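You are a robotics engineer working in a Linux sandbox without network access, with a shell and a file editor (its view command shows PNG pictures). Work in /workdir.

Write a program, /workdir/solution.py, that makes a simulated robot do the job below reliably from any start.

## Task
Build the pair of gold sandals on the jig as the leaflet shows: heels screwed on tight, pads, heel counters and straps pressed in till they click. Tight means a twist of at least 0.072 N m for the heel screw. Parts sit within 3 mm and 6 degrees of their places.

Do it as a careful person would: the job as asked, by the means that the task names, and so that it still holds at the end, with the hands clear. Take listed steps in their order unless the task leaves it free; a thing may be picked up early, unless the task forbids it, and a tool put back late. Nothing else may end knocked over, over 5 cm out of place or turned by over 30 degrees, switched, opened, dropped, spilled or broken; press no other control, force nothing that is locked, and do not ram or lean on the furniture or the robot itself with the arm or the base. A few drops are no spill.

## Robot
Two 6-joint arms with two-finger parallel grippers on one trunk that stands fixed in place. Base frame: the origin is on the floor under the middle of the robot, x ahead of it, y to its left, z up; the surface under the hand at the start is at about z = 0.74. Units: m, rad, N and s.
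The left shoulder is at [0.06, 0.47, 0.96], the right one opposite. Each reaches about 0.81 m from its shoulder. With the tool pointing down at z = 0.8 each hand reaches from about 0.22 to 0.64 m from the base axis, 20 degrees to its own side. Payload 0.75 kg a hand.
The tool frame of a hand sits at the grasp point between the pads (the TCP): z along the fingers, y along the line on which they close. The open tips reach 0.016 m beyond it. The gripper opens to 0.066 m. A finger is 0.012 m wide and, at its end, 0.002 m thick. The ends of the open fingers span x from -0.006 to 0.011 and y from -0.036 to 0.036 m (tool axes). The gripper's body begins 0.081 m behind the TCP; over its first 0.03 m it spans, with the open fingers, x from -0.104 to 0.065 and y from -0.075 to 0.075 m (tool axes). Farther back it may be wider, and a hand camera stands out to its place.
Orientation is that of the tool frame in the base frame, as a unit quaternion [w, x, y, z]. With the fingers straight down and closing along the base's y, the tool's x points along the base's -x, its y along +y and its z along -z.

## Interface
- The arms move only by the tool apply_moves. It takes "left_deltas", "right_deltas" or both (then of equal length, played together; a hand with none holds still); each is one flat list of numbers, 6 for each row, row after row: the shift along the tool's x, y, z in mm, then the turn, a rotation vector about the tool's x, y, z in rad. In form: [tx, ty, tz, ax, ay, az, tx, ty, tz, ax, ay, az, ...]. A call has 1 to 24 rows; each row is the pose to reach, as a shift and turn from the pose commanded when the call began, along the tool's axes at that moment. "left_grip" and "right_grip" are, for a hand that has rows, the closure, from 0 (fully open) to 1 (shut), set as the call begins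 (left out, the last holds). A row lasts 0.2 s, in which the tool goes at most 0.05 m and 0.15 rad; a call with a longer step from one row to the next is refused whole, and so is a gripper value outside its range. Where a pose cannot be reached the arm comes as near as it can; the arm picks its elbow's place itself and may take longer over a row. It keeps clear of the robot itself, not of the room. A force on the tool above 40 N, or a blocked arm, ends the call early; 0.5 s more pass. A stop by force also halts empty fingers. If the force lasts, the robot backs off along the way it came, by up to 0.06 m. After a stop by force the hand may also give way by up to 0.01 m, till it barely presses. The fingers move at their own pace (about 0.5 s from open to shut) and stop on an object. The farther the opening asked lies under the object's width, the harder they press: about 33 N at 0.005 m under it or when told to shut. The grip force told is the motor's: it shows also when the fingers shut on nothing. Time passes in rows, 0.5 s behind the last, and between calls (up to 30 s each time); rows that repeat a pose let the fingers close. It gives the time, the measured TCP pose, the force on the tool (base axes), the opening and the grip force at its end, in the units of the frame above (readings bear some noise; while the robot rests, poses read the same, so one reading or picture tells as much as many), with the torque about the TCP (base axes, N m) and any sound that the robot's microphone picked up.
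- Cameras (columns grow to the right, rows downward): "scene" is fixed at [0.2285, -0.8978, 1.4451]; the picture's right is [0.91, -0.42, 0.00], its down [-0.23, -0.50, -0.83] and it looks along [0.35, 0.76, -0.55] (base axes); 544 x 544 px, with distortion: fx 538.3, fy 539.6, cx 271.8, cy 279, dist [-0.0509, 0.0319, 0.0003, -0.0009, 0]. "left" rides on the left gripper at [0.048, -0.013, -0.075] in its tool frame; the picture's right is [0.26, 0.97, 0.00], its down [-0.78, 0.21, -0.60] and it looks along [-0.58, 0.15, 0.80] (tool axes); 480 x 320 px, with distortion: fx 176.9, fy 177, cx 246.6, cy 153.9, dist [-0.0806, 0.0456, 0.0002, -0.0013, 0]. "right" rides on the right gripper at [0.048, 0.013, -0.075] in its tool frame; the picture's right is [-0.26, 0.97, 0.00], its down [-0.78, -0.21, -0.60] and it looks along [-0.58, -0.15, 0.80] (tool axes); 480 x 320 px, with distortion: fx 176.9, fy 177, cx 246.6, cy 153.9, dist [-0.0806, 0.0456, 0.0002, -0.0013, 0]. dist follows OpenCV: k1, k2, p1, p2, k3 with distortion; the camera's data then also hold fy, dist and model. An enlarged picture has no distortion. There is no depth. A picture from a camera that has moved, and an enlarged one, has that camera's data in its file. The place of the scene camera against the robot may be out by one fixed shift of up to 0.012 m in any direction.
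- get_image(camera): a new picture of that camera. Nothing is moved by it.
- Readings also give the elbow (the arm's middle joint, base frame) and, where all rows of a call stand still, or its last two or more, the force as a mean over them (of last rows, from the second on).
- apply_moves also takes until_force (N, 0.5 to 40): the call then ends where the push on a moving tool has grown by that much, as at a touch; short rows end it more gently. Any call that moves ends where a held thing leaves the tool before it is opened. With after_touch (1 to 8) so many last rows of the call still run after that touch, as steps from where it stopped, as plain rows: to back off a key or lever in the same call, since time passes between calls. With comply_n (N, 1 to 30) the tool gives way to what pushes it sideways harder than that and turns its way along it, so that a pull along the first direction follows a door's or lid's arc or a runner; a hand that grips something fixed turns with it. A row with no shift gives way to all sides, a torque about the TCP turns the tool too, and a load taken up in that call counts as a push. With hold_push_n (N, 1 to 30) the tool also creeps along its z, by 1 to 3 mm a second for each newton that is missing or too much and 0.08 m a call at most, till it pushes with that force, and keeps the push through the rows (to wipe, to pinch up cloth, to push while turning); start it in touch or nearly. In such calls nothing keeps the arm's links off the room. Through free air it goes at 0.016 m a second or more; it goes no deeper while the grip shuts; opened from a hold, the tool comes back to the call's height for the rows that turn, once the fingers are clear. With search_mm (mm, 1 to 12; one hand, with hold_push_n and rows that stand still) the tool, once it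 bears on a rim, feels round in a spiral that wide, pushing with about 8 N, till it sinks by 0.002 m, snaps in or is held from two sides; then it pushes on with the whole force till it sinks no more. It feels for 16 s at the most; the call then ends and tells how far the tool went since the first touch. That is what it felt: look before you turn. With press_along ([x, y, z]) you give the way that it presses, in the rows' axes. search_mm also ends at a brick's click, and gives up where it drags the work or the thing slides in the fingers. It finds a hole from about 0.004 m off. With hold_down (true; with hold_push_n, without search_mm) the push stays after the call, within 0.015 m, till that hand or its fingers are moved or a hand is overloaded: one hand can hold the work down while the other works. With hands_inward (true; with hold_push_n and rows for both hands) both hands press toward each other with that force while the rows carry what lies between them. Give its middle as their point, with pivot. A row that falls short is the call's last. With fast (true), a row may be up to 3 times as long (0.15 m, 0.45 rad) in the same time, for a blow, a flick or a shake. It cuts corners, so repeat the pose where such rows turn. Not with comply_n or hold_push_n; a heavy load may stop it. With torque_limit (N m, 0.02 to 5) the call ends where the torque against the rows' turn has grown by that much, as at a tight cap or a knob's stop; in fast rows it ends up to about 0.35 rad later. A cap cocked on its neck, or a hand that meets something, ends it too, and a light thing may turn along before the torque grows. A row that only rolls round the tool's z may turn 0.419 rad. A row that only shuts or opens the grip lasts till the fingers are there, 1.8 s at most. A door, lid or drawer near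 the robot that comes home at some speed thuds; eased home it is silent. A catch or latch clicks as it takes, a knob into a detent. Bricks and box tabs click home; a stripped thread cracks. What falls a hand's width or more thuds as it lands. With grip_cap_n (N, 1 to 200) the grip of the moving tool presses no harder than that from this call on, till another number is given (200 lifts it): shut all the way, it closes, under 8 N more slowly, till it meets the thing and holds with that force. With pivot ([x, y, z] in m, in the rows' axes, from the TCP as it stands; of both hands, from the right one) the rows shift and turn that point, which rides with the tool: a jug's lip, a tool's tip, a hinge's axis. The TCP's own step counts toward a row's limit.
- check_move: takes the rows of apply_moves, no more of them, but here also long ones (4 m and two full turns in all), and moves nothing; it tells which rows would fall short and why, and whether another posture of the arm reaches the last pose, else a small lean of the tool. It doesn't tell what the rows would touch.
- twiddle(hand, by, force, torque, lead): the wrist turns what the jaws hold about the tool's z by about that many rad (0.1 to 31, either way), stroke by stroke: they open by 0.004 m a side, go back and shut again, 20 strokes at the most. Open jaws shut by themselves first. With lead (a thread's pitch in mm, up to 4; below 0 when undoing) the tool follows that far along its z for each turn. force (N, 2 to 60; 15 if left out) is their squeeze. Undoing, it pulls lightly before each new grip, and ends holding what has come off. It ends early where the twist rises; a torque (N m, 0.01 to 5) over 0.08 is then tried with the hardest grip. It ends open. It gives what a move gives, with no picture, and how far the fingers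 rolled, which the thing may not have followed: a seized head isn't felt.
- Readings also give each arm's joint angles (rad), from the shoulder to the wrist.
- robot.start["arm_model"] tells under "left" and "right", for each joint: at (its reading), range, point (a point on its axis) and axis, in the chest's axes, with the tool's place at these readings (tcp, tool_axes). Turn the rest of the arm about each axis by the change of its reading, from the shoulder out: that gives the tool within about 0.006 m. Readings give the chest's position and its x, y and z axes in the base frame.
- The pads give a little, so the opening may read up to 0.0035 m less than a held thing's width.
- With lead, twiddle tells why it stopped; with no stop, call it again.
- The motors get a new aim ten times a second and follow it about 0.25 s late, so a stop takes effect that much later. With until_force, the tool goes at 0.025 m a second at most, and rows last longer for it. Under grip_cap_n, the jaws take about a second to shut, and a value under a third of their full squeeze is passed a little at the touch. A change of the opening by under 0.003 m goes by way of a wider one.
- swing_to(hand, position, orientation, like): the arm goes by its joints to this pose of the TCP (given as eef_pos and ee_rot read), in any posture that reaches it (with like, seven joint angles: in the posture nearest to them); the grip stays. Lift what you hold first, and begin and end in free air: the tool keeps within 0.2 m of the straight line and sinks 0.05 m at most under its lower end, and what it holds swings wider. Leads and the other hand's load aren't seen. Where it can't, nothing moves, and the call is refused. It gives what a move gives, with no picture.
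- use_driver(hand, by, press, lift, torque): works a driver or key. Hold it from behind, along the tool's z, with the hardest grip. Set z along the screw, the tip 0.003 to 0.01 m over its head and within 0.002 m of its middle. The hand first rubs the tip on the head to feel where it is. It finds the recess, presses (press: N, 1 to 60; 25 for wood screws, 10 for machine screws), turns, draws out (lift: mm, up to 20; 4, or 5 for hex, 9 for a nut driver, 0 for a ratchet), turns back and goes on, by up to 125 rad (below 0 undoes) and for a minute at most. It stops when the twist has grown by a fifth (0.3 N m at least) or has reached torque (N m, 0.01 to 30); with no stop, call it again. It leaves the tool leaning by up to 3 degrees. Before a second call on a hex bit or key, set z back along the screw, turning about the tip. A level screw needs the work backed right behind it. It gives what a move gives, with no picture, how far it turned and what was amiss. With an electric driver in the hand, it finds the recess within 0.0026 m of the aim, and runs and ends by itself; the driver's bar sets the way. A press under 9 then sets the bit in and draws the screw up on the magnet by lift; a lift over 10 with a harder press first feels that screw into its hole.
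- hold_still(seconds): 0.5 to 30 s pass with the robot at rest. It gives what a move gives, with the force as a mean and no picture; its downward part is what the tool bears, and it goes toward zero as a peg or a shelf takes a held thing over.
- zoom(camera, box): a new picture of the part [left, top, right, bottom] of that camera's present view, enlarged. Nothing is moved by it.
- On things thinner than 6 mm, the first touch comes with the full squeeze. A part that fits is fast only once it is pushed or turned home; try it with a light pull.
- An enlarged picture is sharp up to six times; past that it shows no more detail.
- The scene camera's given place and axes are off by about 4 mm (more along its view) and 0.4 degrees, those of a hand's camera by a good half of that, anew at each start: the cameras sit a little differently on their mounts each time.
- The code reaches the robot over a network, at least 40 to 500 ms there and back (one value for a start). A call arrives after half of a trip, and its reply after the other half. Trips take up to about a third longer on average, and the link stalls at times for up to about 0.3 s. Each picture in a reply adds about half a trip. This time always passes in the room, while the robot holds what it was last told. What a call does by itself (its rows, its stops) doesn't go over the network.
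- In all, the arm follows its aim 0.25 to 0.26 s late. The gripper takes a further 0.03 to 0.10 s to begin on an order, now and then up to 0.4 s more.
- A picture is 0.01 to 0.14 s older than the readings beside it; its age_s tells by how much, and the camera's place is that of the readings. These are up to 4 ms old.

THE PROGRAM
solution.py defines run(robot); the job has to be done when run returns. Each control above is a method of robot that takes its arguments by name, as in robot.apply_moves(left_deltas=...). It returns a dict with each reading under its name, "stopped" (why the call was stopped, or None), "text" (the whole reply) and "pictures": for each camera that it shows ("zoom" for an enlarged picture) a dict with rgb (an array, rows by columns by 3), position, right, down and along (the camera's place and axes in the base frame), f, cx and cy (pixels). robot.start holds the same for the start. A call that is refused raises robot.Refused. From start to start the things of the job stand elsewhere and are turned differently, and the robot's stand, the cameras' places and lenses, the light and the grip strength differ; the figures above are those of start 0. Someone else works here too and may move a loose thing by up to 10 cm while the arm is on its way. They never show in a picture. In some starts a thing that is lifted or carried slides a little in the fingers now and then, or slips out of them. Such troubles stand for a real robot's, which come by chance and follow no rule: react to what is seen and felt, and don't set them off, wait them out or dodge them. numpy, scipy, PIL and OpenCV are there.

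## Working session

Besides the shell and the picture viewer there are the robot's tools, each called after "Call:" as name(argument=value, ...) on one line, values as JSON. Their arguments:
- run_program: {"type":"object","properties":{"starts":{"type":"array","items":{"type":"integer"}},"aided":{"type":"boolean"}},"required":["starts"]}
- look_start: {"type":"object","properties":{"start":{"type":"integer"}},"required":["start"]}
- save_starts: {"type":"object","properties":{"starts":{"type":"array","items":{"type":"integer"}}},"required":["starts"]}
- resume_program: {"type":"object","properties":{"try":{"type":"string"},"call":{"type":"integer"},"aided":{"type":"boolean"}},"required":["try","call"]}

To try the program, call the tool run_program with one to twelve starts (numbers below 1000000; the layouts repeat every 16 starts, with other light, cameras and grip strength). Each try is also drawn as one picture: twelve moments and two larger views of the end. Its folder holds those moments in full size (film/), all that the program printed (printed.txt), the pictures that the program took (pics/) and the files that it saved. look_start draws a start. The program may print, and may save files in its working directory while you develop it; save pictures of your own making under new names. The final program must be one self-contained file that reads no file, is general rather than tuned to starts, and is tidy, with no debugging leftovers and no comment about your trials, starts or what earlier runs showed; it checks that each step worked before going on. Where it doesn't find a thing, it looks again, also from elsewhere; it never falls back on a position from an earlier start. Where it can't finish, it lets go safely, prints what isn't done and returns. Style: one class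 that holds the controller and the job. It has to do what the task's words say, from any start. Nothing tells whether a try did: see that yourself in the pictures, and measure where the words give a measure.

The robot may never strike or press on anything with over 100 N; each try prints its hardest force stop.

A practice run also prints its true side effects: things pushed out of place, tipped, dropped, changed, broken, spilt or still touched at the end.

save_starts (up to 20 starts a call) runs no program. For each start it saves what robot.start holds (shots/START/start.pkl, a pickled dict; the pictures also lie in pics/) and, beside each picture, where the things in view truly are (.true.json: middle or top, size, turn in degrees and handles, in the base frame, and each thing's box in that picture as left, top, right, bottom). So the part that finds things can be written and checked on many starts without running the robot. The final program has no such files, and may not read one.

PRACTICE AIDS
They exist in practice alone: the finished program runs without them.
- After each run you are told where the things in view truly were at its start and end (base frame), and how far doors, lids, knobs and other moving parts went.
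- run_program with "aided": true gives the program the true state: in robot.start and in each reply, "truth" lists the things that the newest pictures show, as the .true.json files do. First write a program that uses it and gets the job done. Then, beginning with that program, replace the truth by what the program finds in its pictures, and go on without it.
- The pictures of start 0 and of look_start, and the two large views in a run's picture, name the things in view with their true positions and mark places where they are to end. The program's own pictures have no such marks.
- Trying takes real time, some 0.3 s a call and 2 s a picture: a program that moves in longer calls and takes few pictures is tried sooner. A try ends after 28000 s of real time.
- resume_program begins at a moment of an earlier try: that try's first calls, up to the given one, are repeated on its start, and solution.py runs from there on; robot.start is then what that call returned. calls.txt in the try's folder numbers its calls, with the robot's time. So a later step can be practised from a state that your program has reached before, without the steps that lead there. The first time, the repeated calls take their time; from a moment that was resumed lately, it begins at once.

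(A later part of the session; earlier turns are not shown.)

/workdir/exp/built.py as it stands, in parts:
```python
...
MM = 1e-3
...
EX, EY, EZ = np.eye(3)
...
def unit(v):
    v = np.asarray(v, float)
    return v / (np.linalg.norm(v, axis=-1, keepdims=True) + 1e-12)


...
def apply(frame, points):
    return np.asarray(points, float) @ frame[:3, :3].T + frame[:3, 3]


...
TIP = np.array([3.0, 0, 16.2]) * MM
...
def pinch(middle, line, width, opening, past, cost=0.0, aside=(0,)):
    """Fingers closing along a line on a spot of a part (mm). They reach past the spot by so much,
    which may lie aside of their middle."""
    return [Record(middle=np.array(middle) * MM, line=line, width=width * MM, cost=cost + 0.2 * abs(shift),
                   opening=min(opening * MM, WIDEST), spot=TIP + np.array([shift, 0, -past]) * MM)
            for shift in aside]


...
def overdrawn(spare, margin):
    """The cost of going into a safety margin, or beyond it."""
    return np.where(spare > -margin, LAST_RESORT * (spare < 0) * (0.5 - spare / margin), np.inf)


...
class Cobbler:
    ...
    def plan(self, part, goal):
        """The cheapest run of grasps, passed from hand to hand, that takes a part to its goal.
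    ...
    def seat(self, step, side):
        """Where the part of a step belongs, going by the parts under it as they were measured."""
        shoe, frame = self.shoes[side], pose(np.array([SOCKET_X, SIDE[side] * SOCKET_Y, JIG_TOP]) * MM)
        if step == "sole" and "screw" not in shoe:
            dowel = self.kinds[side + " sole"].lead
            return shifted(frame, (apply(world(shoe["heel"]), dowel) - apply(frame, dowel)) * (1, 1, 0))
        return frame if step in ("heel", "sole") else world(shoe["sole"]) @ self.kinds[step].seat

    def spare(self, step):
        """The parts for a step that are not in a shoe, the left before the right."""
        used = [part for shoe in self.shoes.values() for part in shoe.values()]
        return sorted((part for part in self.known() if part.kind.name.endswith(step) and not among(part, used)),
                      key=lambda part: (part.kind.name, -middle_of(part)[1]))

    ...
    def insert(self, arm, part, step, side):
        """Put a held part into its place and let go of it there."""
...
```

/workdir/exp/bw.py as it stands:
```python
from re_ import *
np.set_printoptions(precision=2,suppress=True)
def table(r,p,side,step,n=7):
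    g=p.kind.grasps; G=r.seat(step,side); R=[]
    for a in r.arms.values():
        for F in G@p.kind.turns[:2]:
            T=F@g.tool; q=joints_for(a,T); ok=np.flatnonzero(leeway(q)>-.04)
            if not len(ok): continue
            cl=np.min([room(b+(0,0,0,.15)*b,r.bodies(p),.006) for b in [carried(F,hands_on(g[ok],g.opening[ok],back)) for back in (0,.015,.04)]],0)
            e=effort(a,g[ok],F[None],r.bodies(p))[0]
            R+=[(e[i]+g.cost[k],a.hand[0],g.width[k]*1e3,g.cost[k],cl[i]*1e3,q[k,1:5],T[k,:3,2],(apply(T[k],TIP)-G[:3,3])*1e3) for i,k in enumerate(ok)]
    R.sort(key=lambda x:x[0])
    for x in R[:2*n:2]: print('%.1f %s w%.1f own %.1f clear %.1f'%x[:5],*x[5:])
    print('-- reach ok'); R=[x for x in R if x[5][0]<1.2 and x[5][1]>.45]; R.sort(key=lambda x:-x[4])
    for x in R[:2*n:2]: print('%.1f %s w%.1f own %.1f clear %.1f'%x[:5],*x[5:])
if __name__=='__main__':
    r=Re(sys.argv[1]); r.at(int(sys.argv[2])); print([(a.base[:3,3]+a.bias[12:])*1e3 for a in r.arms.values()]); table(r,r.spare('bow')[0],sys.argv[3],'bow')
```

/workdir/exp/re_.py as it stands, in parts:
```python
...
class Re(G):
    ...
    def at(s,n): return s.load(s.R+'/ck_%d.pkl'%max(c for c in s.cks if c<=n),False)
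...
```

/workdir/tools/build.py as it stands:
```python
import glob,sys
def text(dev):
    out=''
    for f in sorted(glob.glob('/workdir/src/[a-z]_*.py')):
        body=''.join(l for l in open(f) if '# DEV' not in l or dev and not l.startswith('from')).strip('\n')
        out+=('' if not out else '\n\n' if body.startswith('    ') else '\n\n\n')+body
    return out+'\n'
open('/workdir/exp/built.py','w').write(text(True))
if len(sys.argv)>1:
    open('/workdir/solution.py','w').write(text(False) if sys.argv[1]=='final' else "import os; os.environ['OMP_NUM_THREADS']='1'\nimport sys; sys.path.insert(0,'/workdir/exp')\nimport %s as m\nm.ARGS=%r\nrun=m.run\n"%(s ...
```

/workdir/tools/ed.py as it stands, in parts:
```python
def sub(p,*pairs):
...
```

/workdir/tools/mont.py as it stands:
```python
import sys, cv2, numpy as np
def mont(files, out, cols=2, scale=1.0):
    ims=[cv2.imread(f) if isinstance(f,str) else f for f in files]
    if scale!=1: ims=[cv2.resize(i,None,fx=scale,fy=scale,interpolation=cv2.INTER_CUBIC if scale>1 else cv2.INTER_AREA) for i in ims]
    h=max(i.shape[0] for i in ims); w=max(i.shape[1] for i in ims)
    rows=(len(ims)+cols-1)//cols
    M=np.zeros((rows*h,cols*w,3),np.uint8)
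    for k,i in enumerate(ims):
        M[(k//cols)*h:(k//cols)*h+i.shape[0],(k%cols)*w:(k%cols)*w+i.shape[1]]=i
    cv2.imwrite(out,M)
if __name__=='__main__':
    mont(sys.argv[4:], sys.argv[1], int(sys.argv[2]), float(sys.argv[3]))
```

```bash
cd /workdir; ls runs | tail -20; cat tools/l.sh; tools/l.sh 060_start68 255 400 200 | head -90; cat exp/sp.py; cat exp/re_.py
```

```text
059_start53
059_start56
059_start58
059_start59
059_start61
059_start63
060_start65
060_start67
060_start68
060_start69
060_start70
060_start71
060_start72
060_start73
060_start76
060_start78
060_start79
060_start83
061_start69
062_start69
#!/bin/bash
# l.sh run from to : log lines between call numbers
awk -v a=$2 -v b=$3 '{ if (match($0,/^ *#[0-9]+/)) { s=substr($0,RSTART,RLENGTH); gsub(/[ #]/,"",s); n=s+0 } if (n>=a && n<=b) print }' /workdir/runs/$1/log.txt | sed 's/  */ /g; s/ t[0-9]* / /; s/measure_in_hand/inhand/; s/\[ /[/g; s/array//' | cut -c1-${4:-200}
#263 creep 14 (0.4 -0.3 6.8|1)(-0.2 0.4 5.5|1)(-0.3 0.3 5.4|0)(-0.4 0.4 5.0|0)(-0.5 0.5 4.8|1)(-0.5 0.2 2.5|-0)(-0.4 0.0 2.5|0)(-0.5 0.0 2.3|1)(0.2 -0.8 -0.4|7)
#268 meas gauge 2 0.92 [-0.5 0.5 0.4 0.2 0.4 -0.1]
#268 sits heel left [-0.3 -0.4 0. 0.1 0.4 -0.2] False ('', '')
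#268 STEP sole ['left', 'right']
#268 plan left sole 2.6 l50/t34
#268 plan right sole 0.7 r49/t11
#268 plan left sole 2.6 l50/t34
#271 meas close_in 1 0.93 [-0. -0.7 0.1 0. -0.2 -0.1]
#278 pinch left left sole gap 49.4 of 49.9 32.9 [-0.1 -0. 0. ]
#281 meas inhand 1 0.93 [0. 0.1 0.3 -0.1 -0.2 -0.5]
 #282 apply_moves: stopped in row 12 (left hand): the held thing left the tool; the commanded pose is now the measured one
Mishap: stopped in row 12 (left hand): the held thing left the tool; the commanded pose is now the measured one
#282 MISHAP ['advance', 'advance', 'insert', 'approach', 'approach', 'travel', 'follow', 'send', 'play']
#293 examine [15. 56. 29.] None
#324 examine [-10. 173. 23.] ('left sole', ([-114., 105., 71.]), 'up -0.71')
#324 STEP sole ['left', 'right']
#324 plan left sole inf 
#324 plan right sole 0.7 r49/t11
#324 plan right sole 0.7 r49/t11
#327 meas close_in 1 0.93 [-0. 0. 0.1 -0.2 0.3 0. ]
#331 pinch right right sole gap 51.7 of 48.8 32.9 [0.6 -0.1 -0.6]
#334 meas inhand 1 0.90 [0.1 -2.6 0.5 0.5 -0.2 0.8]
#336 meas inhand 1 0.91 [0.1 -0.5 0.1 -0.1 0.3 0.3]
#342 meas gauge 4 0.89 [-0.3 -0.8 -0.6 -0.2 -0.3 -0.2]
#364 creep 21 (0.4 -0.4 2.9|2)(0.8 -0.2 2.3|1)(0.9 -0.4 2.0|1)(0.5 -0.6 1.3|2)(0.8 -0.4 0.8|2)(0.7 -0.1 0.3|5)(0.7 0.0 0.2|8)(0.7 0.1 0.2|11)(0.9 0.2 0.0|13)
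#371 meas gauge 4 0.92 [-0.4 -0.6 0.4 -0.4 0.5 0.1]
#371 sits sole right [0.2 -0.8 0.4 -0.4 0.3 0. ] False ('', '')
#371 STEP sole ['left']
#371 plan left sole inf 
Mishap: no way to bring the left sole to its place
#371 MISHAP ['advance', 'advance', 'fetch']
#377 meas look_over 2 0.84 [0.4 0.8 0.8 0.3 0. 0. ]
#377 over right [0.6 0.1 1.2 -0.1 0.3 0. ] True ('', '')
#385 examine [-44. 158. 34.] ('left sole', ([-114., 105., 71.]), 'up -0.71')
#385 STEP sole ['left']
#385 plan left sole inf 
Mishap: no way to bring the left sole to its place
#385 MISHAP ['advance', 'advance', 'fetch']
#389 meas look_over 2 0.86 [-0.1 -0.5 -1.2 -0. -0.3 0.1]
#389 over right [0.5 -0.5 0. -0.2 -0. 0.1] True ('', '')
#397 examine [-44. 158. 34.] ('left sole', ([-115., 105., 71.]), 'up -0.71')
#397 STEP sole ['left']
#397 plan left sole inf 
Mishap: no way to bring the left sole to its place
#397 MISHAP ['advance', 'advance', 'fetch']
from bw import *
r=Re('059_start53')
for R,n in (('059_start53',308),('059_start47',279),('059_start63',286),('059_start51',296),('059_start48',357)):
    r.open(R); r.at(n); p=r.spare('sole')[0]; c,run=r.plan(p,r.seat('sole','left'))
    if run:
        a,g,f=run[-1]; print(joints_for(a,r.seat('sole','left')@g.tool[0]),g.tool[0,:3,3]*1e3)
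# rebuild views of a run offline: r=Re(run); r.at(ck); r.view(call)
from go import *
import json,glob
class Re(G):
    def __init__(s,R):
        super().__init__(Fake(0)); s.open(R)
    def open(s,R):
        s.R='/workdir/runs/'+R; s.L={n:r for n,k,a,r in pickle.load(open(s.R+'/log.pkl','rb'))}; s.B=truths(int(R.split('start')[1]))[0]
        s.cks=sorted(int(f.split('_')[-1][:-4]) for f in glob.glob(s.R+'/ck_*.pkl'))
        N=sorted(int(os.path.basename(f).split('_')[0]) for f in glob.glob(s.R+'/pics/*_zoom.png')); s.P=dict(zip([n for n in range(1,9999) if n not in s.L],N))
    def at(s,n): return s.load(s.R+'/ck_%d.pkl'%max(c for c in s.cks if c<=n),False)
    def view(s,n):
        r=dict(s.L[max(k for k in s.L if k<n)]); r['text']=''; s.note(r); j=json.load(open(s.R+'/pics/%03d_zoom.json'%s.P[n])); j=j.get('camera',j) if isinstance(j.get('camera'),dict) else j
        a=min(s.arms.values(),key=lambda a:np.linalg.norm((forward(a.hand,a.joints)@MOUNTS[a.hand])[:3,3]+shoulder_of(a.hand)-j['position']))
        j['rgb']=cv2.imread(s.R+'/pics/%03d_zoom.png'%s.P[n])[...,::-1].copy()
        v=make_view(j,node(tool_at(a,a.joints)@mount_of(a)),[b for x in s.arms.values() for b in s.blinds(x,x.joints)]); balance(v,s.bodies()); v.arm=a; return v
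    def zooms(s,n0,n1): return [n for n in range(n0,n1+1) if n not in s.L]
    def last(s,n,count=3): return [s.view(k) for k in s.zooms(n-12,n)[-count:]]
    def park(s,a): pass
```

```bash
cd /workdir; ls runs/060_start68 | head -50; ls runs/060_start68/film; ls runs/060_start68/v | head -50; cat src/k_see.py
```

```text
calls.txt
ck_188.pkl
ck_230.pkl
ck_268.pkl
ck_282.pkl
ck_324.pkl
ck_371.pkl
ck_385.pkl
ck_397.pkl
ck_410.pkl
ck_422.pkl
ck_435.pkl
ck_447.pkl
ck_460.pkl
ck_472.pkl
ck_485.pkl
ck_497.pkl
ck_510.pkl
film
film.png
log.pkl
log.txt
pics
printed.txt
solution.py
v
00_0s.png
01_35s.png
02_66s.png
03_117s.png
04_155s.png
05_224s.png
06_281s.png
07_391s.png
08_488s.png
09_682s.png
10_800s.png
11_889s.png
121_ex.jpg
128_ex.jpg
135_ex.jpg
141_ex.jpg
149_ex.jpg
156_ex.jpg
162_ex.jpg
169_ex.jpg
176_ex.jpg
182_ex.jpg
188_ex.jpg
191_heel.jpg
198_heel.jpg
200_heel.jpg
205_heel.jpg
208_heel.jpg
230_heel.jpg
232_heel.jpg
241_heel.jpg
244_heel.jpg
248_heel.jpg
268_heel.jpg
271_leftsole.jpg
281_leftsole.jpg
293_ex.jpg
324_ex.jpg
327_rightsole.jpg
334_rightsole.jpg
336_rightsole.jpg
342_rightsole.jpg
371_rightsole.jpg
377_rightsole.jpg
385_ex.jpg
389_rightsole.jpg
397_ex.jpg
402_rightsole.jpg
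410_ex.jpg
414_rightsole.jpg
422_ex.jpg
427_rightsole.jpg
435_ex.jpg
439_rightsole.jpg
447_ex.jpg
452_rightsole.jpg
460_ex.jpg
464_rightsole.jpg
472_ex.jpg
477_rightsole.jpg
485_ex.jpg
489_rightsole.jpg

    # ------------------------------------------------------------ looking

    def blinds(self, arm, joints):
        """The arm's parts, as things that block a view."""
        tool = tool_at(arm, joints)
        shoulder, _, elbow, wrist = apply(shifted(arm.base, arm.bias[12:]),
                                          chain(arm.hand, joints + arm.bias[:6])[2][:4])
        return ([node(tool @ pose(EY * side * arm.gap / 2), shape=shape)
                 for side, shape in zip((1, -1), self.limbs.fingers)]
                + [node(tool, shape=self.limbs.palm), node(tool @ mount_of(arm), shape=self.limbs.lens)]
                + [node(pose(a, facing(unit(b - a), EY + 0.1 * EX)), shape=self.limbs.link)
                   for a, b in ((shoulder, elbow), (elbow, wrist))])

    def snap(self, arm, point=None, radius=0.0):
        """A picture from a hand's camera: all of it, or enlarged round a point."""
        camera = tool_at(arm, arm.joints) @ mount_of(arm)
        lens = self.robot.start["pictures"][arm.hand]
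        size = np.array(lens["rgb"].shape[1::-1])
        middle = half = size / 2
        if point is not None:
            seen = apply(inv(camera), point)
            scale = lens["f"] / max(seen[2], 0.02)
            half = half * np.clip(radius * scale / half[1], 1 / 6, 1)
            middle = np.clip(seen[:2] * scale * 0.985 + (lens["cx"], lens["cy"]), half, size - half)
        box = [int(v) for v in np.round(np.r_[middle - half, middle + half])]
        picture = self.robot.zoom(camera=arm.hand, box=box)["pictures"]["zoom"]
        view = make_view(picture, node(camera), self.blinds(self.other(arm), self.other(arm).joints))
        view.blinds += [node(inv(camera) @ own.local, view.camera, own.shape) for own in self.blinds(arm, arm.joints)]
        view.joints = arm.joints
        balance(view, self.bodies())
        return view

    def lock_on(self, view, pivot, sigma):
        """Move a view's camera till the colours of the board lie where the picture shows them."""
        grid = np.stack(np.meshgrid(np.arange(-0.195, 0.2, 0.012), np.arange(-0.47, 0.47, 0.012)), -1)
        rays = unit(level(grid.reshape(-1, 2), 0) - 5 * EZ)
        depth, paint, _ = cast(5 * EZ, rays, self.bodies())
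        plain = np.isin(paint, (TABLE, MAT, JIG, WHITE, WOOD, CREAM))
        step = search_pose(view, 5 * EZ + rays[plain] * depth[plain, None], paint[plain], pivot, sigma)
        view.camera.local = inv(nudged(pose(pivot), step) @ pose(-pivot)) @ view.camera.local
        balance(view, self.bodies())

    def find_board(self):
        """Place the board against the robot, roughly, with the scene camera."""
        height, width = self.robot.start["pictures"]["scene"]["rgb"].shape[:2]
        picture = self.robot.zoom(camera="scene", box=[0, 0, width, height])["pictures"]["zoom"]
        camera = pose(picture["position"], facing(unit(picture["along"]), picture["down"]))
        view = make_view(picture, node(shifted(camera, -TABLE_HEIGHT * EZ)))
        grid = np.stack(np.meshgrid(np.arange(0.1, 0.9, 0.01), np.arange(-0.7, 0.7, 0.01)), -1)
        grid = level(grid.reshape(-1, 2), 0)
        green = lookup(paint_maps(view, [MAT], 1)[0], project(view, grid)[0]) > 0.6
        if green.sum() < 300:
            raise RuntimeError("the kit's board is not in sight")
        view.camera.local = shifted(view.camera.local, -np.percentile(grid[green], (3, 97), 0).mean(0))
        self.lock_on(view, np.zeros(3), (0.03, 0.04, 1e-4, 1e-4, 1e-4, 0.1))
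        fit([view], self.landmarks(), self.bodies(), [loose(view.camera, spread((25, 25, 5), (0.3, 0.3, 1.5)))])
        for arm in self.arms.values():
            base = view.camera.local @ inv(camera)
            middle, turn = inv(base)[:3, 3], rot(EZ * rotvec(base)[2])
            arm.base = pose(turn @ (shoulder_of(arm.hand) - (*middle[:2], TABLE_HEIGHT)), turn)

    def landmarks(self):
        return [self.board, self.jig] + [p for p in self.known() if p.kind.name.endswith("sole") and not p.parent]

    def survey(self, arm):
        """A whole picture, from which the arm also learns how far out its readings are."""
        view = self.snap(arm)
        known = len(arm.sightings)
        if known < 2:
            self.lock_on(view, tool_at(arm, arm.joints)[:3, 3], [0.012] * 3 + [0.05] * 3)
        doubt, reaches = (spread(10, 3), (10, 5, 4)) if known < 4 else (spread(2, 0.6), (5, 4))
        result = fit([view], self.landmarks(), self.bodies(), [loose(view.camera, doubt)], reaches)
        if result.found.sum() > 200:
            doubt = 4 * result.covariance[0] + np.linalg.inv(spread(0.3, 0.08))
            arm.sightings.append((arm.joints, view.camera.local, np.linalg.inv(doubt)))
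            calibrate(arm)
        return view

    def look_from(self, arm, point, azimuth, height, distance):
        """Bring the camera as near as can be to this way of looking at a point."""
        wanted = heading(azimuth) * math.cos(height) + EZ * math.sin(height)
        tool = self.viewpoint(arm, point, lambda towards, far: 20 * abs(far - distance) - 10 * towards @ wanted)
        if tool is not None:
            self.travel(arm, tool, WIDEST)
        return tool is not None

    def scan(self, arm, stops):
        """From each of these ways of looking, a whole picture and its four quarters enlarged."""
        wholes, quarters = [], []
        for x, y, azimuth, height in stops:
            if self.look_from(arm, (x, y, 0.03), azimuth, height, 0.25 if len(arm.sightings) > 2 else 0.31):
                wholes.append(self.survey(arm))
                eye, rays = sight(wholes[-1], wholes[-1].size * list(itertools.product((0.25, 0.75), repeat=2)))
                quarters += [self.snap(arm, point, 0.46 * project(wholes[-1], point)[1]) for point in eye + rays]
            for view in wholes + quarters:
                view.smooth, view.camera.local = None, tool_at(arm, view.joints) @ mount_of(arm)
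        return wholes, quarters

    def viewpoint(self, arm, points, liking, subject=None):
        """The best tool pose from which the camera sees these points, or None.

        liking(towards, distance) is the cost of looking from each direction and distance.
        """
        points = np.reshape(points, (-1, 3))
        azimuth, height, distance, roll = (v.ravel() for v in np.meshgrid(
            around(24), np.arange(15, 90, 14) * DEG, (0.16, 0.2, 0.25, 0.31, 0.38, 0.46), around(16)))
        towards = np.c_[np.cos(azimuth) * np.cos(height), np.sin(azimuth) * np.cos(height), np.sin(height)]
        cameras = np.tile(np.eye(4), (len(roll), 1, 1))
        cameras[:, :3, 3] = points.mean(0) + towards * distance[:, None]
        cameras[:, :3, :3] = (facing(-towards, -EZ) @ Rotation.from_rotvec(np.outer(roll, EZ)).as_matrix()
                              @ rot(-0.35 * EX))
        tools = cameras @ inv(mount_of(arm))
        joints = joints_for(arm, tools)
        cost = liking(towards, distance) + 0.25 * np.abs(joints - arm.joints).max(1)
        good = np.flatnonzero((leeway(joints) > 0.08) & (cost < np.inf))
        hands = carried(tools[good], hand_balls(WIDEST))
        good = good[(lowest(hands) > CRUISING) & (off_trunk(arm, hands) > 0.02)]
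        other, best = self.other(arm), (np.inf, None)
        around_it = self.bodies(subject) + self.blinds(other, other.joints)
        for k in good[np.argsort(cost[good])][:400]:
            if cost[k] > best[0]:
                break
            things, arms, _ = self.clearance(arm, arm_balls(arm, joints[k]), 0.03)
            if things > 0.025 and arms > 0.045:
                eye = cameras[k, :3, 3]
                depth = cast(eye, unit(points - eye), around_it + self.blinds(arm, joints[k])[:2])[0]
                hidden = np.mean(depth < np.linalg.norm(points - eye, axis=1) - 3 * MM)
                if cost[k] + 4 * hidden < best[0] and self.route(arm, joints[k]) is not None:
                    best = (cost[k] + 4 * hidden, tools[k])
        return best[1]

    def inspect(self, point, radius, count, subject=None, seen=()):
        """Enlarged pictures of a place from different sides, also from those in seen."""
        points = point + 0.4 * radius * np.array([0 * EX, EX, -EX, EY, -EY])
        views, seen = [], list(seen)

        def liking(towards, distance):
            again = sum(np.maximum(towards @ way, 0) ** 2 + 0.4 * (towards[:, :2] @ way[:2]) ** 2 for way in seen)
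            return 5 * abs(towards[:, 2] - 0.65) + 8 * np.maximum(distance, 3.2 * radius - distance) + 2.5 * again

        for arm in self.free_arms(point):
            while len(views) < count:
                tool = self.viewpoint(arm, points, liking, subject)
                if tool is None:
                    break
                self.travel(arm, tool, WIDEST)
                views.append(self.snap(arm, point, radius))
                seen.append(unit(views[-1].camera.local[:3, 3] - point))
        return views

    def free_arms(self, point):
        """The arms that hold nothing, the nearer to a point first; the other gets out of its way."""
        arms = sorted((arm for arm in self.arms.values() if arm.held is None),
                      key=lambda arm: np.linalg.norm(arm.base[:3, 3] - point))
        if len(arms) > 1 and np.linalg.norm((tool_at(arms[1], arms[1].joints)[:3, 3] - point)[:2]) < 0.25:
            self.park(arms[1])
        return arms

    def watch(self, arm, points, subject):
        """Bring the other hand's camera to look across this arm's work. Gives the arms that see it."""
        other = self.other(arm)
        own = unit((tool_at(arm, arm.joints) @ mount_of(arm))[:3, 3] - points.mean(0))

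        def liking(towards, distance):
            return 5 * abs(towards[:, 2] - 0.45) + 6 * distance + 3 * (towards @ own) ** 2

        tool = None if other.held is not None else self.viewpoint(other, points, liking, subject)
        if tool is None:
            return [arm]
        self.travel(other, tool, WIDEST)
        return [arm, other]

    def measure(self, views, part, doubt=(3, 6), marks=(), reaches=(16, 8, 4)):
        """Fit a part to pictures, and to the marks in them. Gives the share of its outline found."""
        free = [loose(part, spread(*doubt))]
        free += [loose(mark, spread((0.7, 0.7, 0.2), (0.2, 0.2, 0.5))) for mark in marks if among(mark, self.parts)]
        free += [loose(view.camera, spread(1, 0.15) if marks else spread(0.4, 0.08)) for view in views]
        result = fit(views, [part, *marks], self.bodies(), free, reaches)
        share = result.found[0] / (result.shown[0] + 8)
        if share < SEEN:
            for item in free:
                item.frame.local = item.about
        return share

    def glance(self, arms, part):
        return [self.snap(arm, middle_of(part), part.shape.radius + 0.01) for arm in arms]

    # ------------------------------------------------------------ finding

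    def missing(self):
        """The kinds of which a part has yet to be found."""
        return [kind for name, kind in self.kinds.items()
                if sum(part.kind is kind for part in self.known()) < (1 if "sole" in name else 2)]

    def guesses(self, point, kinds):
        """Poses near a point that a part of these kinds may well have: its last, or that of an open seat."""
        step, sides = self.undone()[0]
        found = [(part.kind, world(part)) for part in self.parts if part.lost and among(part.kind, kinds)]
        found += [(kind, self.seat(step, side)) for side in sides for kind in kinds if kind.name == step]
        return [(kind, frame) for kind, frame in found
                if np.linalg.norm(apply(frame, kind.shape.middle) - point) < 0.03]

    def examine(self, point, kinds):
        """Look closely at a place, and take note of a part of these kinds if one lies there."""
        views = self.inspect(point, 0.011 + 1.2 * max(kind.shape.radius for kind in kinds), 3)
        found = recognise(views, self.bodies(), kinds, point, self.guesses(point, kinds)) if len(views) > 1 else None
        if found is not None and found.share > RECOGNISED and not any(
                np.linalg.norm(middle_of(part) - middle_of(found)) < 6 * MM
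                for part in self.known() if part.kind is found.kind):
            return self.add_part(found.kind.name, found.local)
        return None

    def comb(self, views, low, high):
        """Examine the places at which pictures of a stretch of the bench hint at missing parts."""
        votes, empty, count = poll(views, self.bodies(), low, high), [], len(self.known())
        for _ in range(16):
            kinds = [kind for kind in self.missing() if kind.name not in SPECKS]
            points = [point for point in lumps(votes, self.bodies())
                      if all(np.linalg.norm(point - other) > 0.015 for other in empty)]
            if not kinds or not points:
                break
            point = min(points, key=lambda point: room(level([point], 0), self.known(), 0.03) < 0.022)
            if self.examine(point, kinds) is None:
                empty.append(point)
        for kind in (kind for kind in self.missing() if kind.name in SPECKS):
            if len(self.known()) > count:
                votes = poll(views, self.bodies(), low, high)
            for point in specks(votes, SPECKS[kind.name])[:14]:
                if among(kind, self.missing()):
                    self.examine(point, [kind])

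    def search_bench(self):
        """Look over the whole bench for the leaflet and for all parts that are missing, each time from elsewhere."""
        wholes, quarters = [], []
        for arm in filter(idle, self.arms.values()):
            side = SIDE[arm.hand]
            views = self.scan(arm, [(x, side * y, side * (azimuth + 1.1 * self.searches), height)
                                    for x, y, azimuth, height in TOUR])
            wholes, quarters = wholes + views[0], quarters + views[1]
            self.park(arm)
        frame = None if self.searches else find_leaflet(wholes, self.bodies(self.leaflet))
        if frame is not None:
            self.leaflet.local, self.leaflet.shape = frame, leaflet_shape(220)
        self.searches += 1
        self.comb(quarters, *BENCH)

    def find_again(self, part):
        """Look for a part where it was last, and then round about."""
        point, part.lost, part.in_doubt = middle_of(part), True, False
        if self.examine(point, [part.kind]) is None:
            stops = [(*point[:2], azimuth, 1.0) for azimuth in around(4)]
            self.comb(self.scan(self.free_arms(point)[0], stops)[1], *np.clip(point[:2] + [[-0.16], [0.16]], *BENCH))

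    def look_over(self, side):
        """See that a shoe still stands in its place; if not, its sole counts as loose, with all that is on it."""
        sole = self.shoes[side]["sole"]
        for count in (2, 3):
            views = self.inspect(middle_of(sole), 0.14, count, sole)
            sole.in_doubt = self.measure(views, sole, (3, 3), [self.jig], (24, 14, 8, 4)) < SEEN
            if not sole.in_doubt and self.accept(sole, "sole", side, 1.5):
                return
        self.shoes[side].pop("sole").fast = False
```

```bash
cd /workdir; python tools/mont.py tmp/m.png 2 1.0 runs/060_start68/v/324_ex.jpg runs/060_start68/film/11_889s.png; python -c "
import cv2; print(cv2.imread('tmp/m.png').shape)"
```

```text
(400, 2880, 3)
```

View /workdir/tmp/m.png

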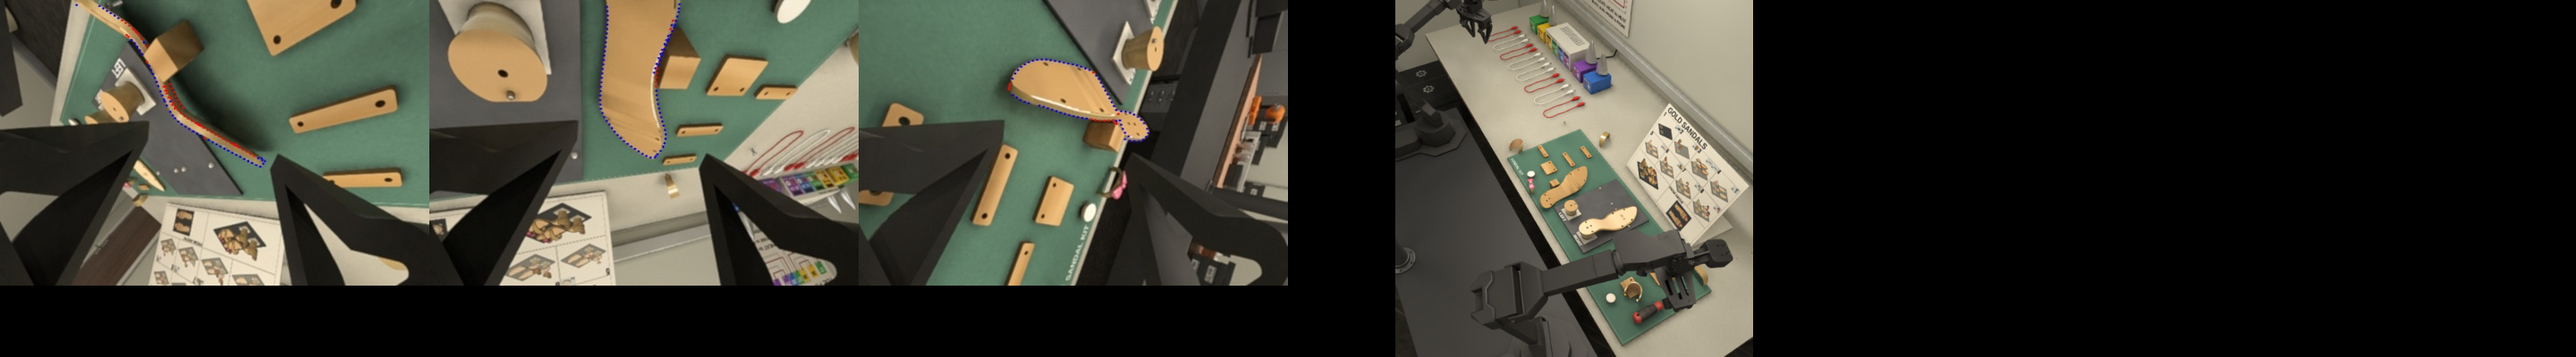

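```bash
cd /workdir; cat exp/drops.py; cat exp/bw.py; cat tools/ed.py; cat exp/go.py
```

```text
# drops.py N seed: planner over random rest poses
from lab import *
s=Lab(Fake(0)); rng=np.random.default_rng(int(sys.argv[2]))
def rests(shape):
    H=ConvexHull(shape.points); com=scatter(shape,3000)[0].mean(0); E=H.equations; out=[]
    for e in E[np.unique(E.round(2)[:,:3],axis=0,return_index=True)[1]]:
        on=shape.points[np.abs(shape.points@e[:3]+e[3])<.1*MM]; R=facing(-e[:3],EY+.01*EX+.02*EZ).T; p=(on@R.T)[:,:2]
        try: m=-(ConvexHull(p).equations@np.r_[(R@com)[:2],1]).max()
        except Exception: continue
        h=-(com@e[:3]+e[3])
        if m>0.02*h: out.append((pose(-e[3]*EZ,R),min(m/h,.5)))
    return out
R={n:rests(k.shape) for n,k in s.kinds.items()}; res=[]
for it in range(int(sys.argv[1])):
    S=int(rng.integers(16)); n=rng.choice(sys.argv[3].split(',') if len(sys.argv)>3 else STEPS); side=rng.choice(HANDS); s.from_truth(S); s.leaflet.local=pose((.23,0,0),EY*LEAFLET_LEAN); s.leaflet.shape=leaflet_shape(220)
    s.parts=[p for p in s.parts if STEPS.index(p.kind.name.split()[-1])>STEPS.index(n)]
    for st in STEPS[:STEPS.index(n)]:
        for sd in HANDS: k=sd+' sole' if st=='sole' else st; s.add_part(k,pose((-.076,.055*SIDE[sd],.017))@s.kinds[k].seat)
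    k=side+' sole' if n=='sole' else n; w=np.array([r[1] for r in R[k]]); p=s.add_part(k,np.eye(4))
    for _ in range(500):
        i=rng.choice(len(w),p=w/w.sum()); F=pose(turn=EZ*rng.uniform(0,6.3))@R[k][i][0]; xy=np.r_[rng.uniform(-.16,.14),SIDE['left' if n in('heel','screw') else side]*rng.uniform(0,.38),0]
        p.local=shifted(F,xy-apply(F,p.shape.middle)*(1,1,0)+ground(xy)*EZ)
        if room(carried(shifted(p.local,3*MM*EZ),p.shape.balls),s.bodies(p),.01)>0: break
    G=pose((-.076,.055*SIDE[side],.017))@p.kind.seat; c,run=s.plan(p,G)
    pk=min(effort(a,p.kind.grasps,resting(p)[None],s.bodies(p)).min() for a in s.arms.values()) if c>99 else 0
    print(n,S,side,(middle_of(p)*1e3).round(),p.local[2,:3].round(1),'%.1f'%c,len(run),'pick %.1f'%pk,flush=True)
from re_ import *
np.set_printoptions(precision=2,suppress=True)
def table(r,p,side,step,n=7):
    g=p.kind.grasps; G=r.seat(step,side); R=[]
    for a in r.arms.values():
        for F in G@p.kind.turns[:2]:
            T=F@g.tool; q=joints_for(a,T); ok=np.flatnonzero(leeway(q)>-.04)
            if not len(ok): continue
            cl=np.min([room(b+(0,0,0,.15)*b,r.bodies(p),.006) for b in [carried(F,hands_on(g[ok],g.opening[ok],back)) for back in (0,.015,.04)]],0)
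            e=effort(a,g[ok],F[None],r.bodies(p))[0]
            R+=[(e[i]+g.cost[k],a.hand[0],g.width[k]*1e3,g.cost[k],cl[i]*1e3,q[k,1:5],T[k,:3,2],(apply(T[k],TIP)-G[:3,3])*1e3) for i,k in enumerate(ok)]
    R.sort(key=lambda x:x[0])
    for x in R[:2*n:2]: print('%.1f %s w%.1f own %.1f clear %.1f'%x[:5],*x[5:])
    print('-- reach ok'); R=[x for x in R if x[5][0]<1.2 and x[5][1]>.45]; R.sort(key=lambda x:-x[4])
    for x in R[:2*n:2]: print('%.1f %s w%.1f own %.1f clear %.1f'%x[:5],*x[5:])
if __name__=='__main__':
    r=Re(sys.argv[1]); r.at(int(sys.argv[2])); print([(a.base[:3,3]+a.bias[12:])*1e3 for a in r.arms.values()]); table(r,r.spare('bow')[0],sys.argv[3],'bow')
def sub(p,*pairs):
    import glob
    p=p if '/' in p else glob.glob('/workdir/src/%s_*.py'%p)[0]; t=open(p).read()
    for a,b in zip(pairs[::2],pairs[1::2]):
        if '…' in a:
            x,y=a.split('…'); assert t.count(x)==1,(p,x,t.count(x)); i=t.index(x); j=t.index(y,i+len(x)) if y else len(t); t=t[:i]+b+t[j:]
        else:
            assert t.count(a)==1,(p,a,t.count(a)); t=t.replace(a,b)
    open(p,'w').write(t)
# full job with logging to log.txt, checkpoints (ck_N.pkl, N = call number) and overlays (v/N_*.jpg). args: [ck=path] [upto=step] [most=mishaps]
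from lab import *
import traceback
np.set_printoptions(precision=1)
ARGS=[]
SC=np.repeat([1e3,1/DEG],3)
class Stop(Exception): pass
class G(Lab):
    def say(s,*a): print('#%d t%.0f'%(s.robot.n,s.robot.last['clock']),*a,flush=True)
    def pic(s,tag,views,targets):
        os.makedirs('v',exist_ok=True); cv2.imwrite('v/%d_%s.jpg'%(s.robot.n,tag.replace(' ','')),np.hstack([cv2.resize(draw(v,targets,s.bodies(),spacing=5),(480,320)) for v in views]))
    def measure(s,views,part,*a,**k):
        old=world(part); r=super().measure(views,part,*a,**k); s.say('   meas',sys._getframe(1).f_code.co_name,len(views),'%.2f'%r,offset(world(part),old)*SC); s.pic(part.kind.name,views,[part]+list(a[1] if len(a)>1 else [])); return r
    def inspect(s,*a,**k): s.lastviews=super().inspect(*a,**k); return s.lastviews
    def examine(s,point,kinds):
        p=super().examine(point,kinds); s.say(' examine',(point*1e3).round(),p and (p.kind.name,(world(p)[:3,3]*1e3).round(),'up %.2f'%world(p)[2,2]))
        if s.lastviews: s.pic('ex',s.lastviews,[p] if p else [])
        s.lastviews=None; return p
    def plan(s,part,goal):
        c,run=super().plan(part,goal); s.say('  plan',part.kind.name,'%.1f'%c,'>'.join('%s%.0f/t%.0f'%(a.hand[0],g.width[0]*1e3,np.arccos(np.clip(-g.tool[0,2,2],-1,1))/DEG) for a,g,f in run)); return c,run
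    def pinch_part(s,a,p,g):
        try: super().pinch_part(a,p,g)
        finally: s.say('  pinch',a.hand,p.kind.name,'gap %.1f of %.1f'%(a.gap*1e3,g.width[0]*1e3),s.robot.last[a.hand+'_finger_force'],s.miss(a,world(p)@g.tool[0],TIP)[:3]*1e3)
    def nudge(s,a,step,pt):
        super().nudge(a,step,pt); m=-s.miss(a,s.cg,pt)*1e3; s.cl.append('(%.1f %.1f %.1f|%.0f)'%(*m[:3],s.robot.last[a.hand+'_contact_force'][2]))
    def creep(s,a,goal,*k):
        s.cg,s.cl=goal,[]
        try: return super().creep(a,goal,*k)
        finally: s.say('  creep',len(s.cl),''.join(s.cl[-9:]))
    def push(s,a,F,pt):
        T=tool_at(a,a.joints); super().push(a,F,pt)
        if F>1: s.say('   push',F,-s.miss(a,T,TIP)[:3]*1e3,s.robot.last[a.hand+'_contact_force'])
    def gauge(s,arms,part,step,side,*k):
        seat=super().gauge(arms,part,step,side,*k)
        if k: s.say('  sits',step,side,offset(world(part),seat)*SC,part.fast,s.near(part.kind.name,part))
        return seat
    def advance(s):
        step,sides=s.undone()[0]; s.lastviews=None
        s.say('STEP',step,sides); s.save(str(s.robot.n))
        if step==s.opt().get('upto'): raise Stop
        super().advance()
    def approach(s,a,before,goal,gap=None):
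        k=a.held is not None and a.held.kind.name.split()[-1]
        if k in G.inject and sys._getframe(1).f_code.co_name=='insert':
            f=G.inject.pop(k); path=s.route(a,joints_for(a,before))
            if path is not None:
                s.follow(a,path[:max(int(len(path)*f),1)],.025); s.say('INJECT',k,middle_of(a.held)*1e3); s.grip(a,WIDEST); s.grip(a,0)
        super().approach(a,before,goal,gap)
    def steady(s,a,side):
        if not G.inject.get('nosteady'): super().steady(a,side); s.say('  steady',a.task)
    def look_over(s,side):
        p=s.shoes[side]['sole']; super().look_over(side); s.say('  over',side,offset(world(p),s.seat('sole',side))*SC,p.fast,s.near(p.kind.name,p))
    def snap(s,*a):
        if time.time()-G.t0>float(s.opt().get('real',4400)): s.say('TIMEOUT'); raise Stop
        return super().snap(*a)
    inject={}; t0=time.time()
    def near(s,name,part): return min(s.tr(name)+[([999]*3,0,0)],key=lambda t:np.linalg.norm(t[0]-middle_of(part)*1e3))
    def opt(s): return dict(a.split('=') for a in ARGS)
    def mishap(s):
        s.say('MISHAP',[f.name for f in traceback.extract_tb(sys.exc_info()[2])][1:]); G.bad.append('#%d %s'%(s.robot.n,str(sys.exc_info()[1])[:60])); s.lastviews=None; s.save(str(s.robot.n))
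        if len(G.bad)>=int(s.opt().get('most',12)): raise Stop
    bad=[]
def run(robot):
    out=sys.stdout; sys.stdout=open('log.txt','w',1); s=G(robot); s.B=truths(int(os.getcwd().split('start')[-1].split('_')[0]))[0]; t=time.time()
    G.inject=eval(open('/workdir/exp/inject.txt').read()).get(int(os.getcwd().split('start')[-1].split('_')[0]),{})
    if 'ck' in s.opt():
        e=s.load('/workdir/runs/'+s.opt()['ck']); s.start_up=lambda:0
    try: s.run()
    except Stop: pass
    except Exception: traceback.print_exc(file=sys.stdout); print(traceback.format_exc()[-400:],file=out)
    finally: sys.stdout=out; print('left',s.undone()[:1],'|'.join(G.bad)[:500],'cpu %.0f real %.0f'%(time.process_time(),time.time()-t)); pickle.dump(s.robot.log,open('log.pkl','wb'))
```

```bash
cd /workdir; python - <<'E'
import sys; sys.path.insert(0,'tools')
from ed import sub
sub('f','''                            np.ptp(edges(x)), 30, 20, 8, cost, angles)
''','''                            np.ptp(edges(x)), 30, 20, 8, cost, angles)
        for x in (45, 85, 105, 125, 150):
            normal = unit(EZ - under(x, 1) * EX)
            for y in edges(x) + (9, -9):
                found += pinch((x, side * y, under(x) + 4), normal, 8 * normal[2], 20, 5, 2 + abs(x - 100) / 30)
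''')
sub('m','overdrawn(clear - 0.025, 0)','overdrawn(clear - 0.026, MM)')
E
python tools/build.py; cd exp; cat > s68.py <<'E'
from bw import *
t=time.time(); r=Re('060_start68'); print('init',time.time()-t)
for n in (324,371):
    r.at(n); p=r.spare('sole')[0]; t=time.time(); c,run=r.plan(p,r.seat('sole','left')); print(len(p.kind.grasps),time.time()-t)
    for a,g,f in run: print(a.hand,apply(g.tool[0],TIP)*1e3,g.width*1e3,g.cost,(f@g.tool[0])[:3,2])
E
python s68.py; (python drops.py 25 1 sole > ../tmp/d1.txt &  python drops.py 25 2 sole > ../tmp/d2.txt; wait); cat ../tmp/d1.txt ../tmp/d2.txt | awk '{print}' | grep -c inf;  grep inf ../tmp/d1.txt ../tmp/d2.txt
```

```text
init 5.2708868980407715
#324 t0   plan left sole 6.6 l8/t90>r50/t0
513 0.6381220817565918
left [105.   -20.36   4.37] [7.96] [2.17] [ 0.17 -0.72 -0.68]
right [45.    2.57 34.54] [49.88] [1.] [ 0.13  0.65 -0.75]
#371 t0   plan left sole 6.6 l8/t90>r50/t0
513 0.6746962070465088
left [105.   -20.36   4.37] [7.96] [2.17] [ 0.17 -0.72 -0.68]
right [45.    2.57 34.54] [49.88] [1.] [ 0.13  0.65 -0.75]
9
../tmp/d1.txt:sole 7 left [129.  57.  28.] [-0.2  0.  -1. ] inf 0 pick inf
../tmp/d1.txt:sole 0 left [88. 63. 28.] [-0.2  0.  -1. ] inf 0 pick inf
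../tmp/d1.txt:sole 2 left [60. 71. 28.] [-0.2  0.  -1. ] inf 0 pick inf
../tmp/d1.txt:sole 0 left [-154.  314.   20.] [-0.2  0.  -1. ] inf 0 pick inf
../tmp/d1.txt:sole 15 left [ 34. 106.  28.] [-0.2  0.  -1. ] inf 0 pick inf
../tmp/d1.txt:sole 1 right [120. -62.  28.] [-0.2 -0.  -1. ] inf 0 pick inf
../tmp/d2.txt:sole 12 right [ 34. -83.  28.] [-0.2 -0.  -1. ] inf 0 pick inf
../tmp/d2.txt:sole 3 left [ 93. 196.  20.] [-0.2  0.  -1. ] inf 0 pick inf
../tmp/d2.txt:sole 15 right [132. -37.  38.] [0.3 0.  0.9] inf 0 pick inf
```

```bash
cd /workdir; python - <<'E'
import sys; sys.path.insert(0,'tools')
from ed import sub
sub('f','for x in (45, 85, 105, 125, 150):','for x in (0, 25, 45, 65, 85, 105, 125, 150, 180):')
E
python tools/build.py; cd exp; (python drops.py 25 1 sole > ../tmp/d1.txt &  python drops.py 25 2 sole > ../tmp/d2.txt; wait); cat ../tmp/d1.txt ../tmp/d2.txt; cat > s68b.py <<'E'
from bw import *
r=Re('060_start68'); g=r.kinds['left sole'].grasps
import collections
print(collections.Counter((round(apply(t,TIP-5*MM*EZ)[0]*200)*5,round(w*1e3)) for t,w in zip(g.tool,g.width)))
E
python s68b.py
```

```text
sole 7 right [115. -15.  28.] [-0.2 -0.  -1. ] 9.3 3 pick 0.0
sole 11 right [  91. -107.   28.] [-0.2 -0.  -1. ] 8.9 3 pick 0.0
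sole 7 left [129.  57.  28.] [-0.2  0.  -1. ] inf 0 pick inf
sole 0 left [88. 63. 28.] [-0.2  0.  -1. ] inf 0 pick inf
sole 2 left [60. 71. 28.] [-0.2  0.  -1. ] inf 0 pick inf
sole 14 left [-51. 289.  20.] [-0.2  0.  -1. ] 5.9 2 pick 0.0
sole 6 left [ 72. 201.  20.] [-0.2  0.  -1. ] 7.1 2 pick 0.0
sole 13 right [ 22. -13.  28.] [-0.2 -0.  -1. ] 7.5 2 pick 0.0
sole 0 left [-154.  314.   20.] [-0.2  0.  -1. ] inf 0 pick inf
sole 12 left [91. 21. 28.] [-0.2  0.  -1. ] 8.7 2 pick 0.0
sole 8 left [28. 75. 28.] [-0.2  0.  -1. ] 14.2 3 pick 0.0
sole 15 left [ 34. 106.  28.] [-0.2  0.  -1. ] inf 0 pick inf
sole 2 right [115. -60.  38.] [0.3 0.  0.9] 0.6 1 pick 0.0
sole 4 right [111. -37.  28.] [-0.2 -0.  -1. ] 9.4 3 pick 0.0
sole 4 left [74.  8. 38.] [ 0.3 -0.   0.9] 1.3 1 pick 0.0
sole 9 left [119.  88.  38.] [ 0.3 -0.   0.9] 14.7 3 pick 0.0
sole 13 right [125. -86.  38.] [0.3 0.  0.9] 5.3 1 pick 0.0
sole 3 left [ 97. 164.  30.] [ 0.3 -0.   0.9] 7.6 2 pick 0.0
sole 0 left [-11.  37.  28.] [-0.2  0.  -1. ] 7.2 2 pick 0.0
sole 1 right [120. -62.  28.] [-0.2 -0.  -1. ] inf 0 pick inf
sole 9 right [  59. -164.   20.] [-0.2 -0.  -1. ] 8.3 3 pick 0.0
sole 6 left [127.  32.  38.] [ 0.3 -0.   0.9] 0.6 1 pick 0.0
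sole 14 left [52. 70. 38.] [ 0.3 -0.   0.9] 1.3 1 pick 0.0
sole 10 right [118. -17.  38.] [0.3 0.  0.9] 1.1 1 pick 0.0
sole 4 right [117. -27.  38.] [0.3 0.  0.9] 2.6 1 pick 0.0
sole 13 left [-11. 263.  20.] [-0.2  0.  -1. ] 7.2 2 pick 0.0
sole 10 left [-154.  317.   20.] [-0.2  0.  -1. ] 6.1 2 pick 0.0
sole 6 left [-143.  373.   20.] [-0.2  0.  -1. ] 7.4 2 pick 0.0
sole 5 left [-43. 139.  30.] [ 0.3 -0.   0.9] 4.3 1 pick 0.0
sole 12 right [ 34. -83.  28.] [-0.2 -0.  -1. ] inf 0 pick inf
sole 4 right [ 37. -83.  28.] [-0.2 -0.  -1. ] 8.3 3 pick 0.0
sole 5 left [59. 41. 38.] [ 0.3 -0.   0.9] 2.0 1 pick 0.0
sole 6 right [-144. -207.   30.] [0.3 0.  0.9] 11.2 3 pick 0.0
sole 0 right [109. -77.  38.] [0.3 0.  0.9] 1.2 1 pick 0.0
sole 3 left [ 93. 196.  20.] [-0.2  0.  -1. ] inf 0 pick inf
sole 10 left [29.  4. 28.] [-0.2  0.  -1. ] 6.4 2 pick 0.0
sole 13 left [140. 117.  20.] [-0.2  0.  -1. ] 6.3 2 pick 0.0
sole 6 right [  43. -217.   30.] [0.3 0.  0.9] 1.3 1 pick 0.0
sole 13 right [ 105. -232.   30.] [0.3 0.  0.9] 0.7 1 pick 0.0
sole 15 right [132. -37.  38.] [0.3 0.  0.9] inf 0 pick inf
sole 1 left [100.  11.  28.] [-0.2  0.  -1. ] 8.4 2 pick 0.0
sole 4 left [18. 71. 38.] [ 0.3 -0.   0.9] 1.2 1 pick 0.0
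sole 7 left [21. 43. 28.] [-0.2  0.  -1. ] 6.8 2 pick 0.0
sole 0 right [ 35. -91.  38.] [0.3 0.  0.9] 1.3 1 pick 0.0
sole 12 right [ 39. -61.  28.] [-0.2 -0.  -1. ] 6.3 2 pick 0.0
sole 14 right [   4. -204.   30.] [0.3 0.  0.9] 0.3 1 pick 0.0
sole 8 right [103. -41.  38.] [0.3 0.  0.9] 1.2 1 pick 0.0
sole 11 right [ -7. -88.  38.] [0.3 0.  0.9] 3.8 1 pick 0.0
sole 6 left [41. 62. 38.] [ 0.3 -0.   0.9] 0.5 1 pick 0.0
sole 2 left [ 83. 105.  28.] [-0.2  0.  -1. ] 11.7 3 pick 0.0
Counter({(150, 8): 98, (0, 8): 94, (180, 8): 92, (125, 8): 88, (25, 8): 81, (25, 57): 72, (65, 6): 50, (105, 8): 48, (85, 7): 44, (45, 50): 37, (25, 53): 36, (45, 7): 36, (30, 57): 20, (50, 50): 10, (30, 53): 10, (65, 49): 6, (70, 49): 4, (20, 57): 2, (40, 50): 1, (20, 53): 1})
```

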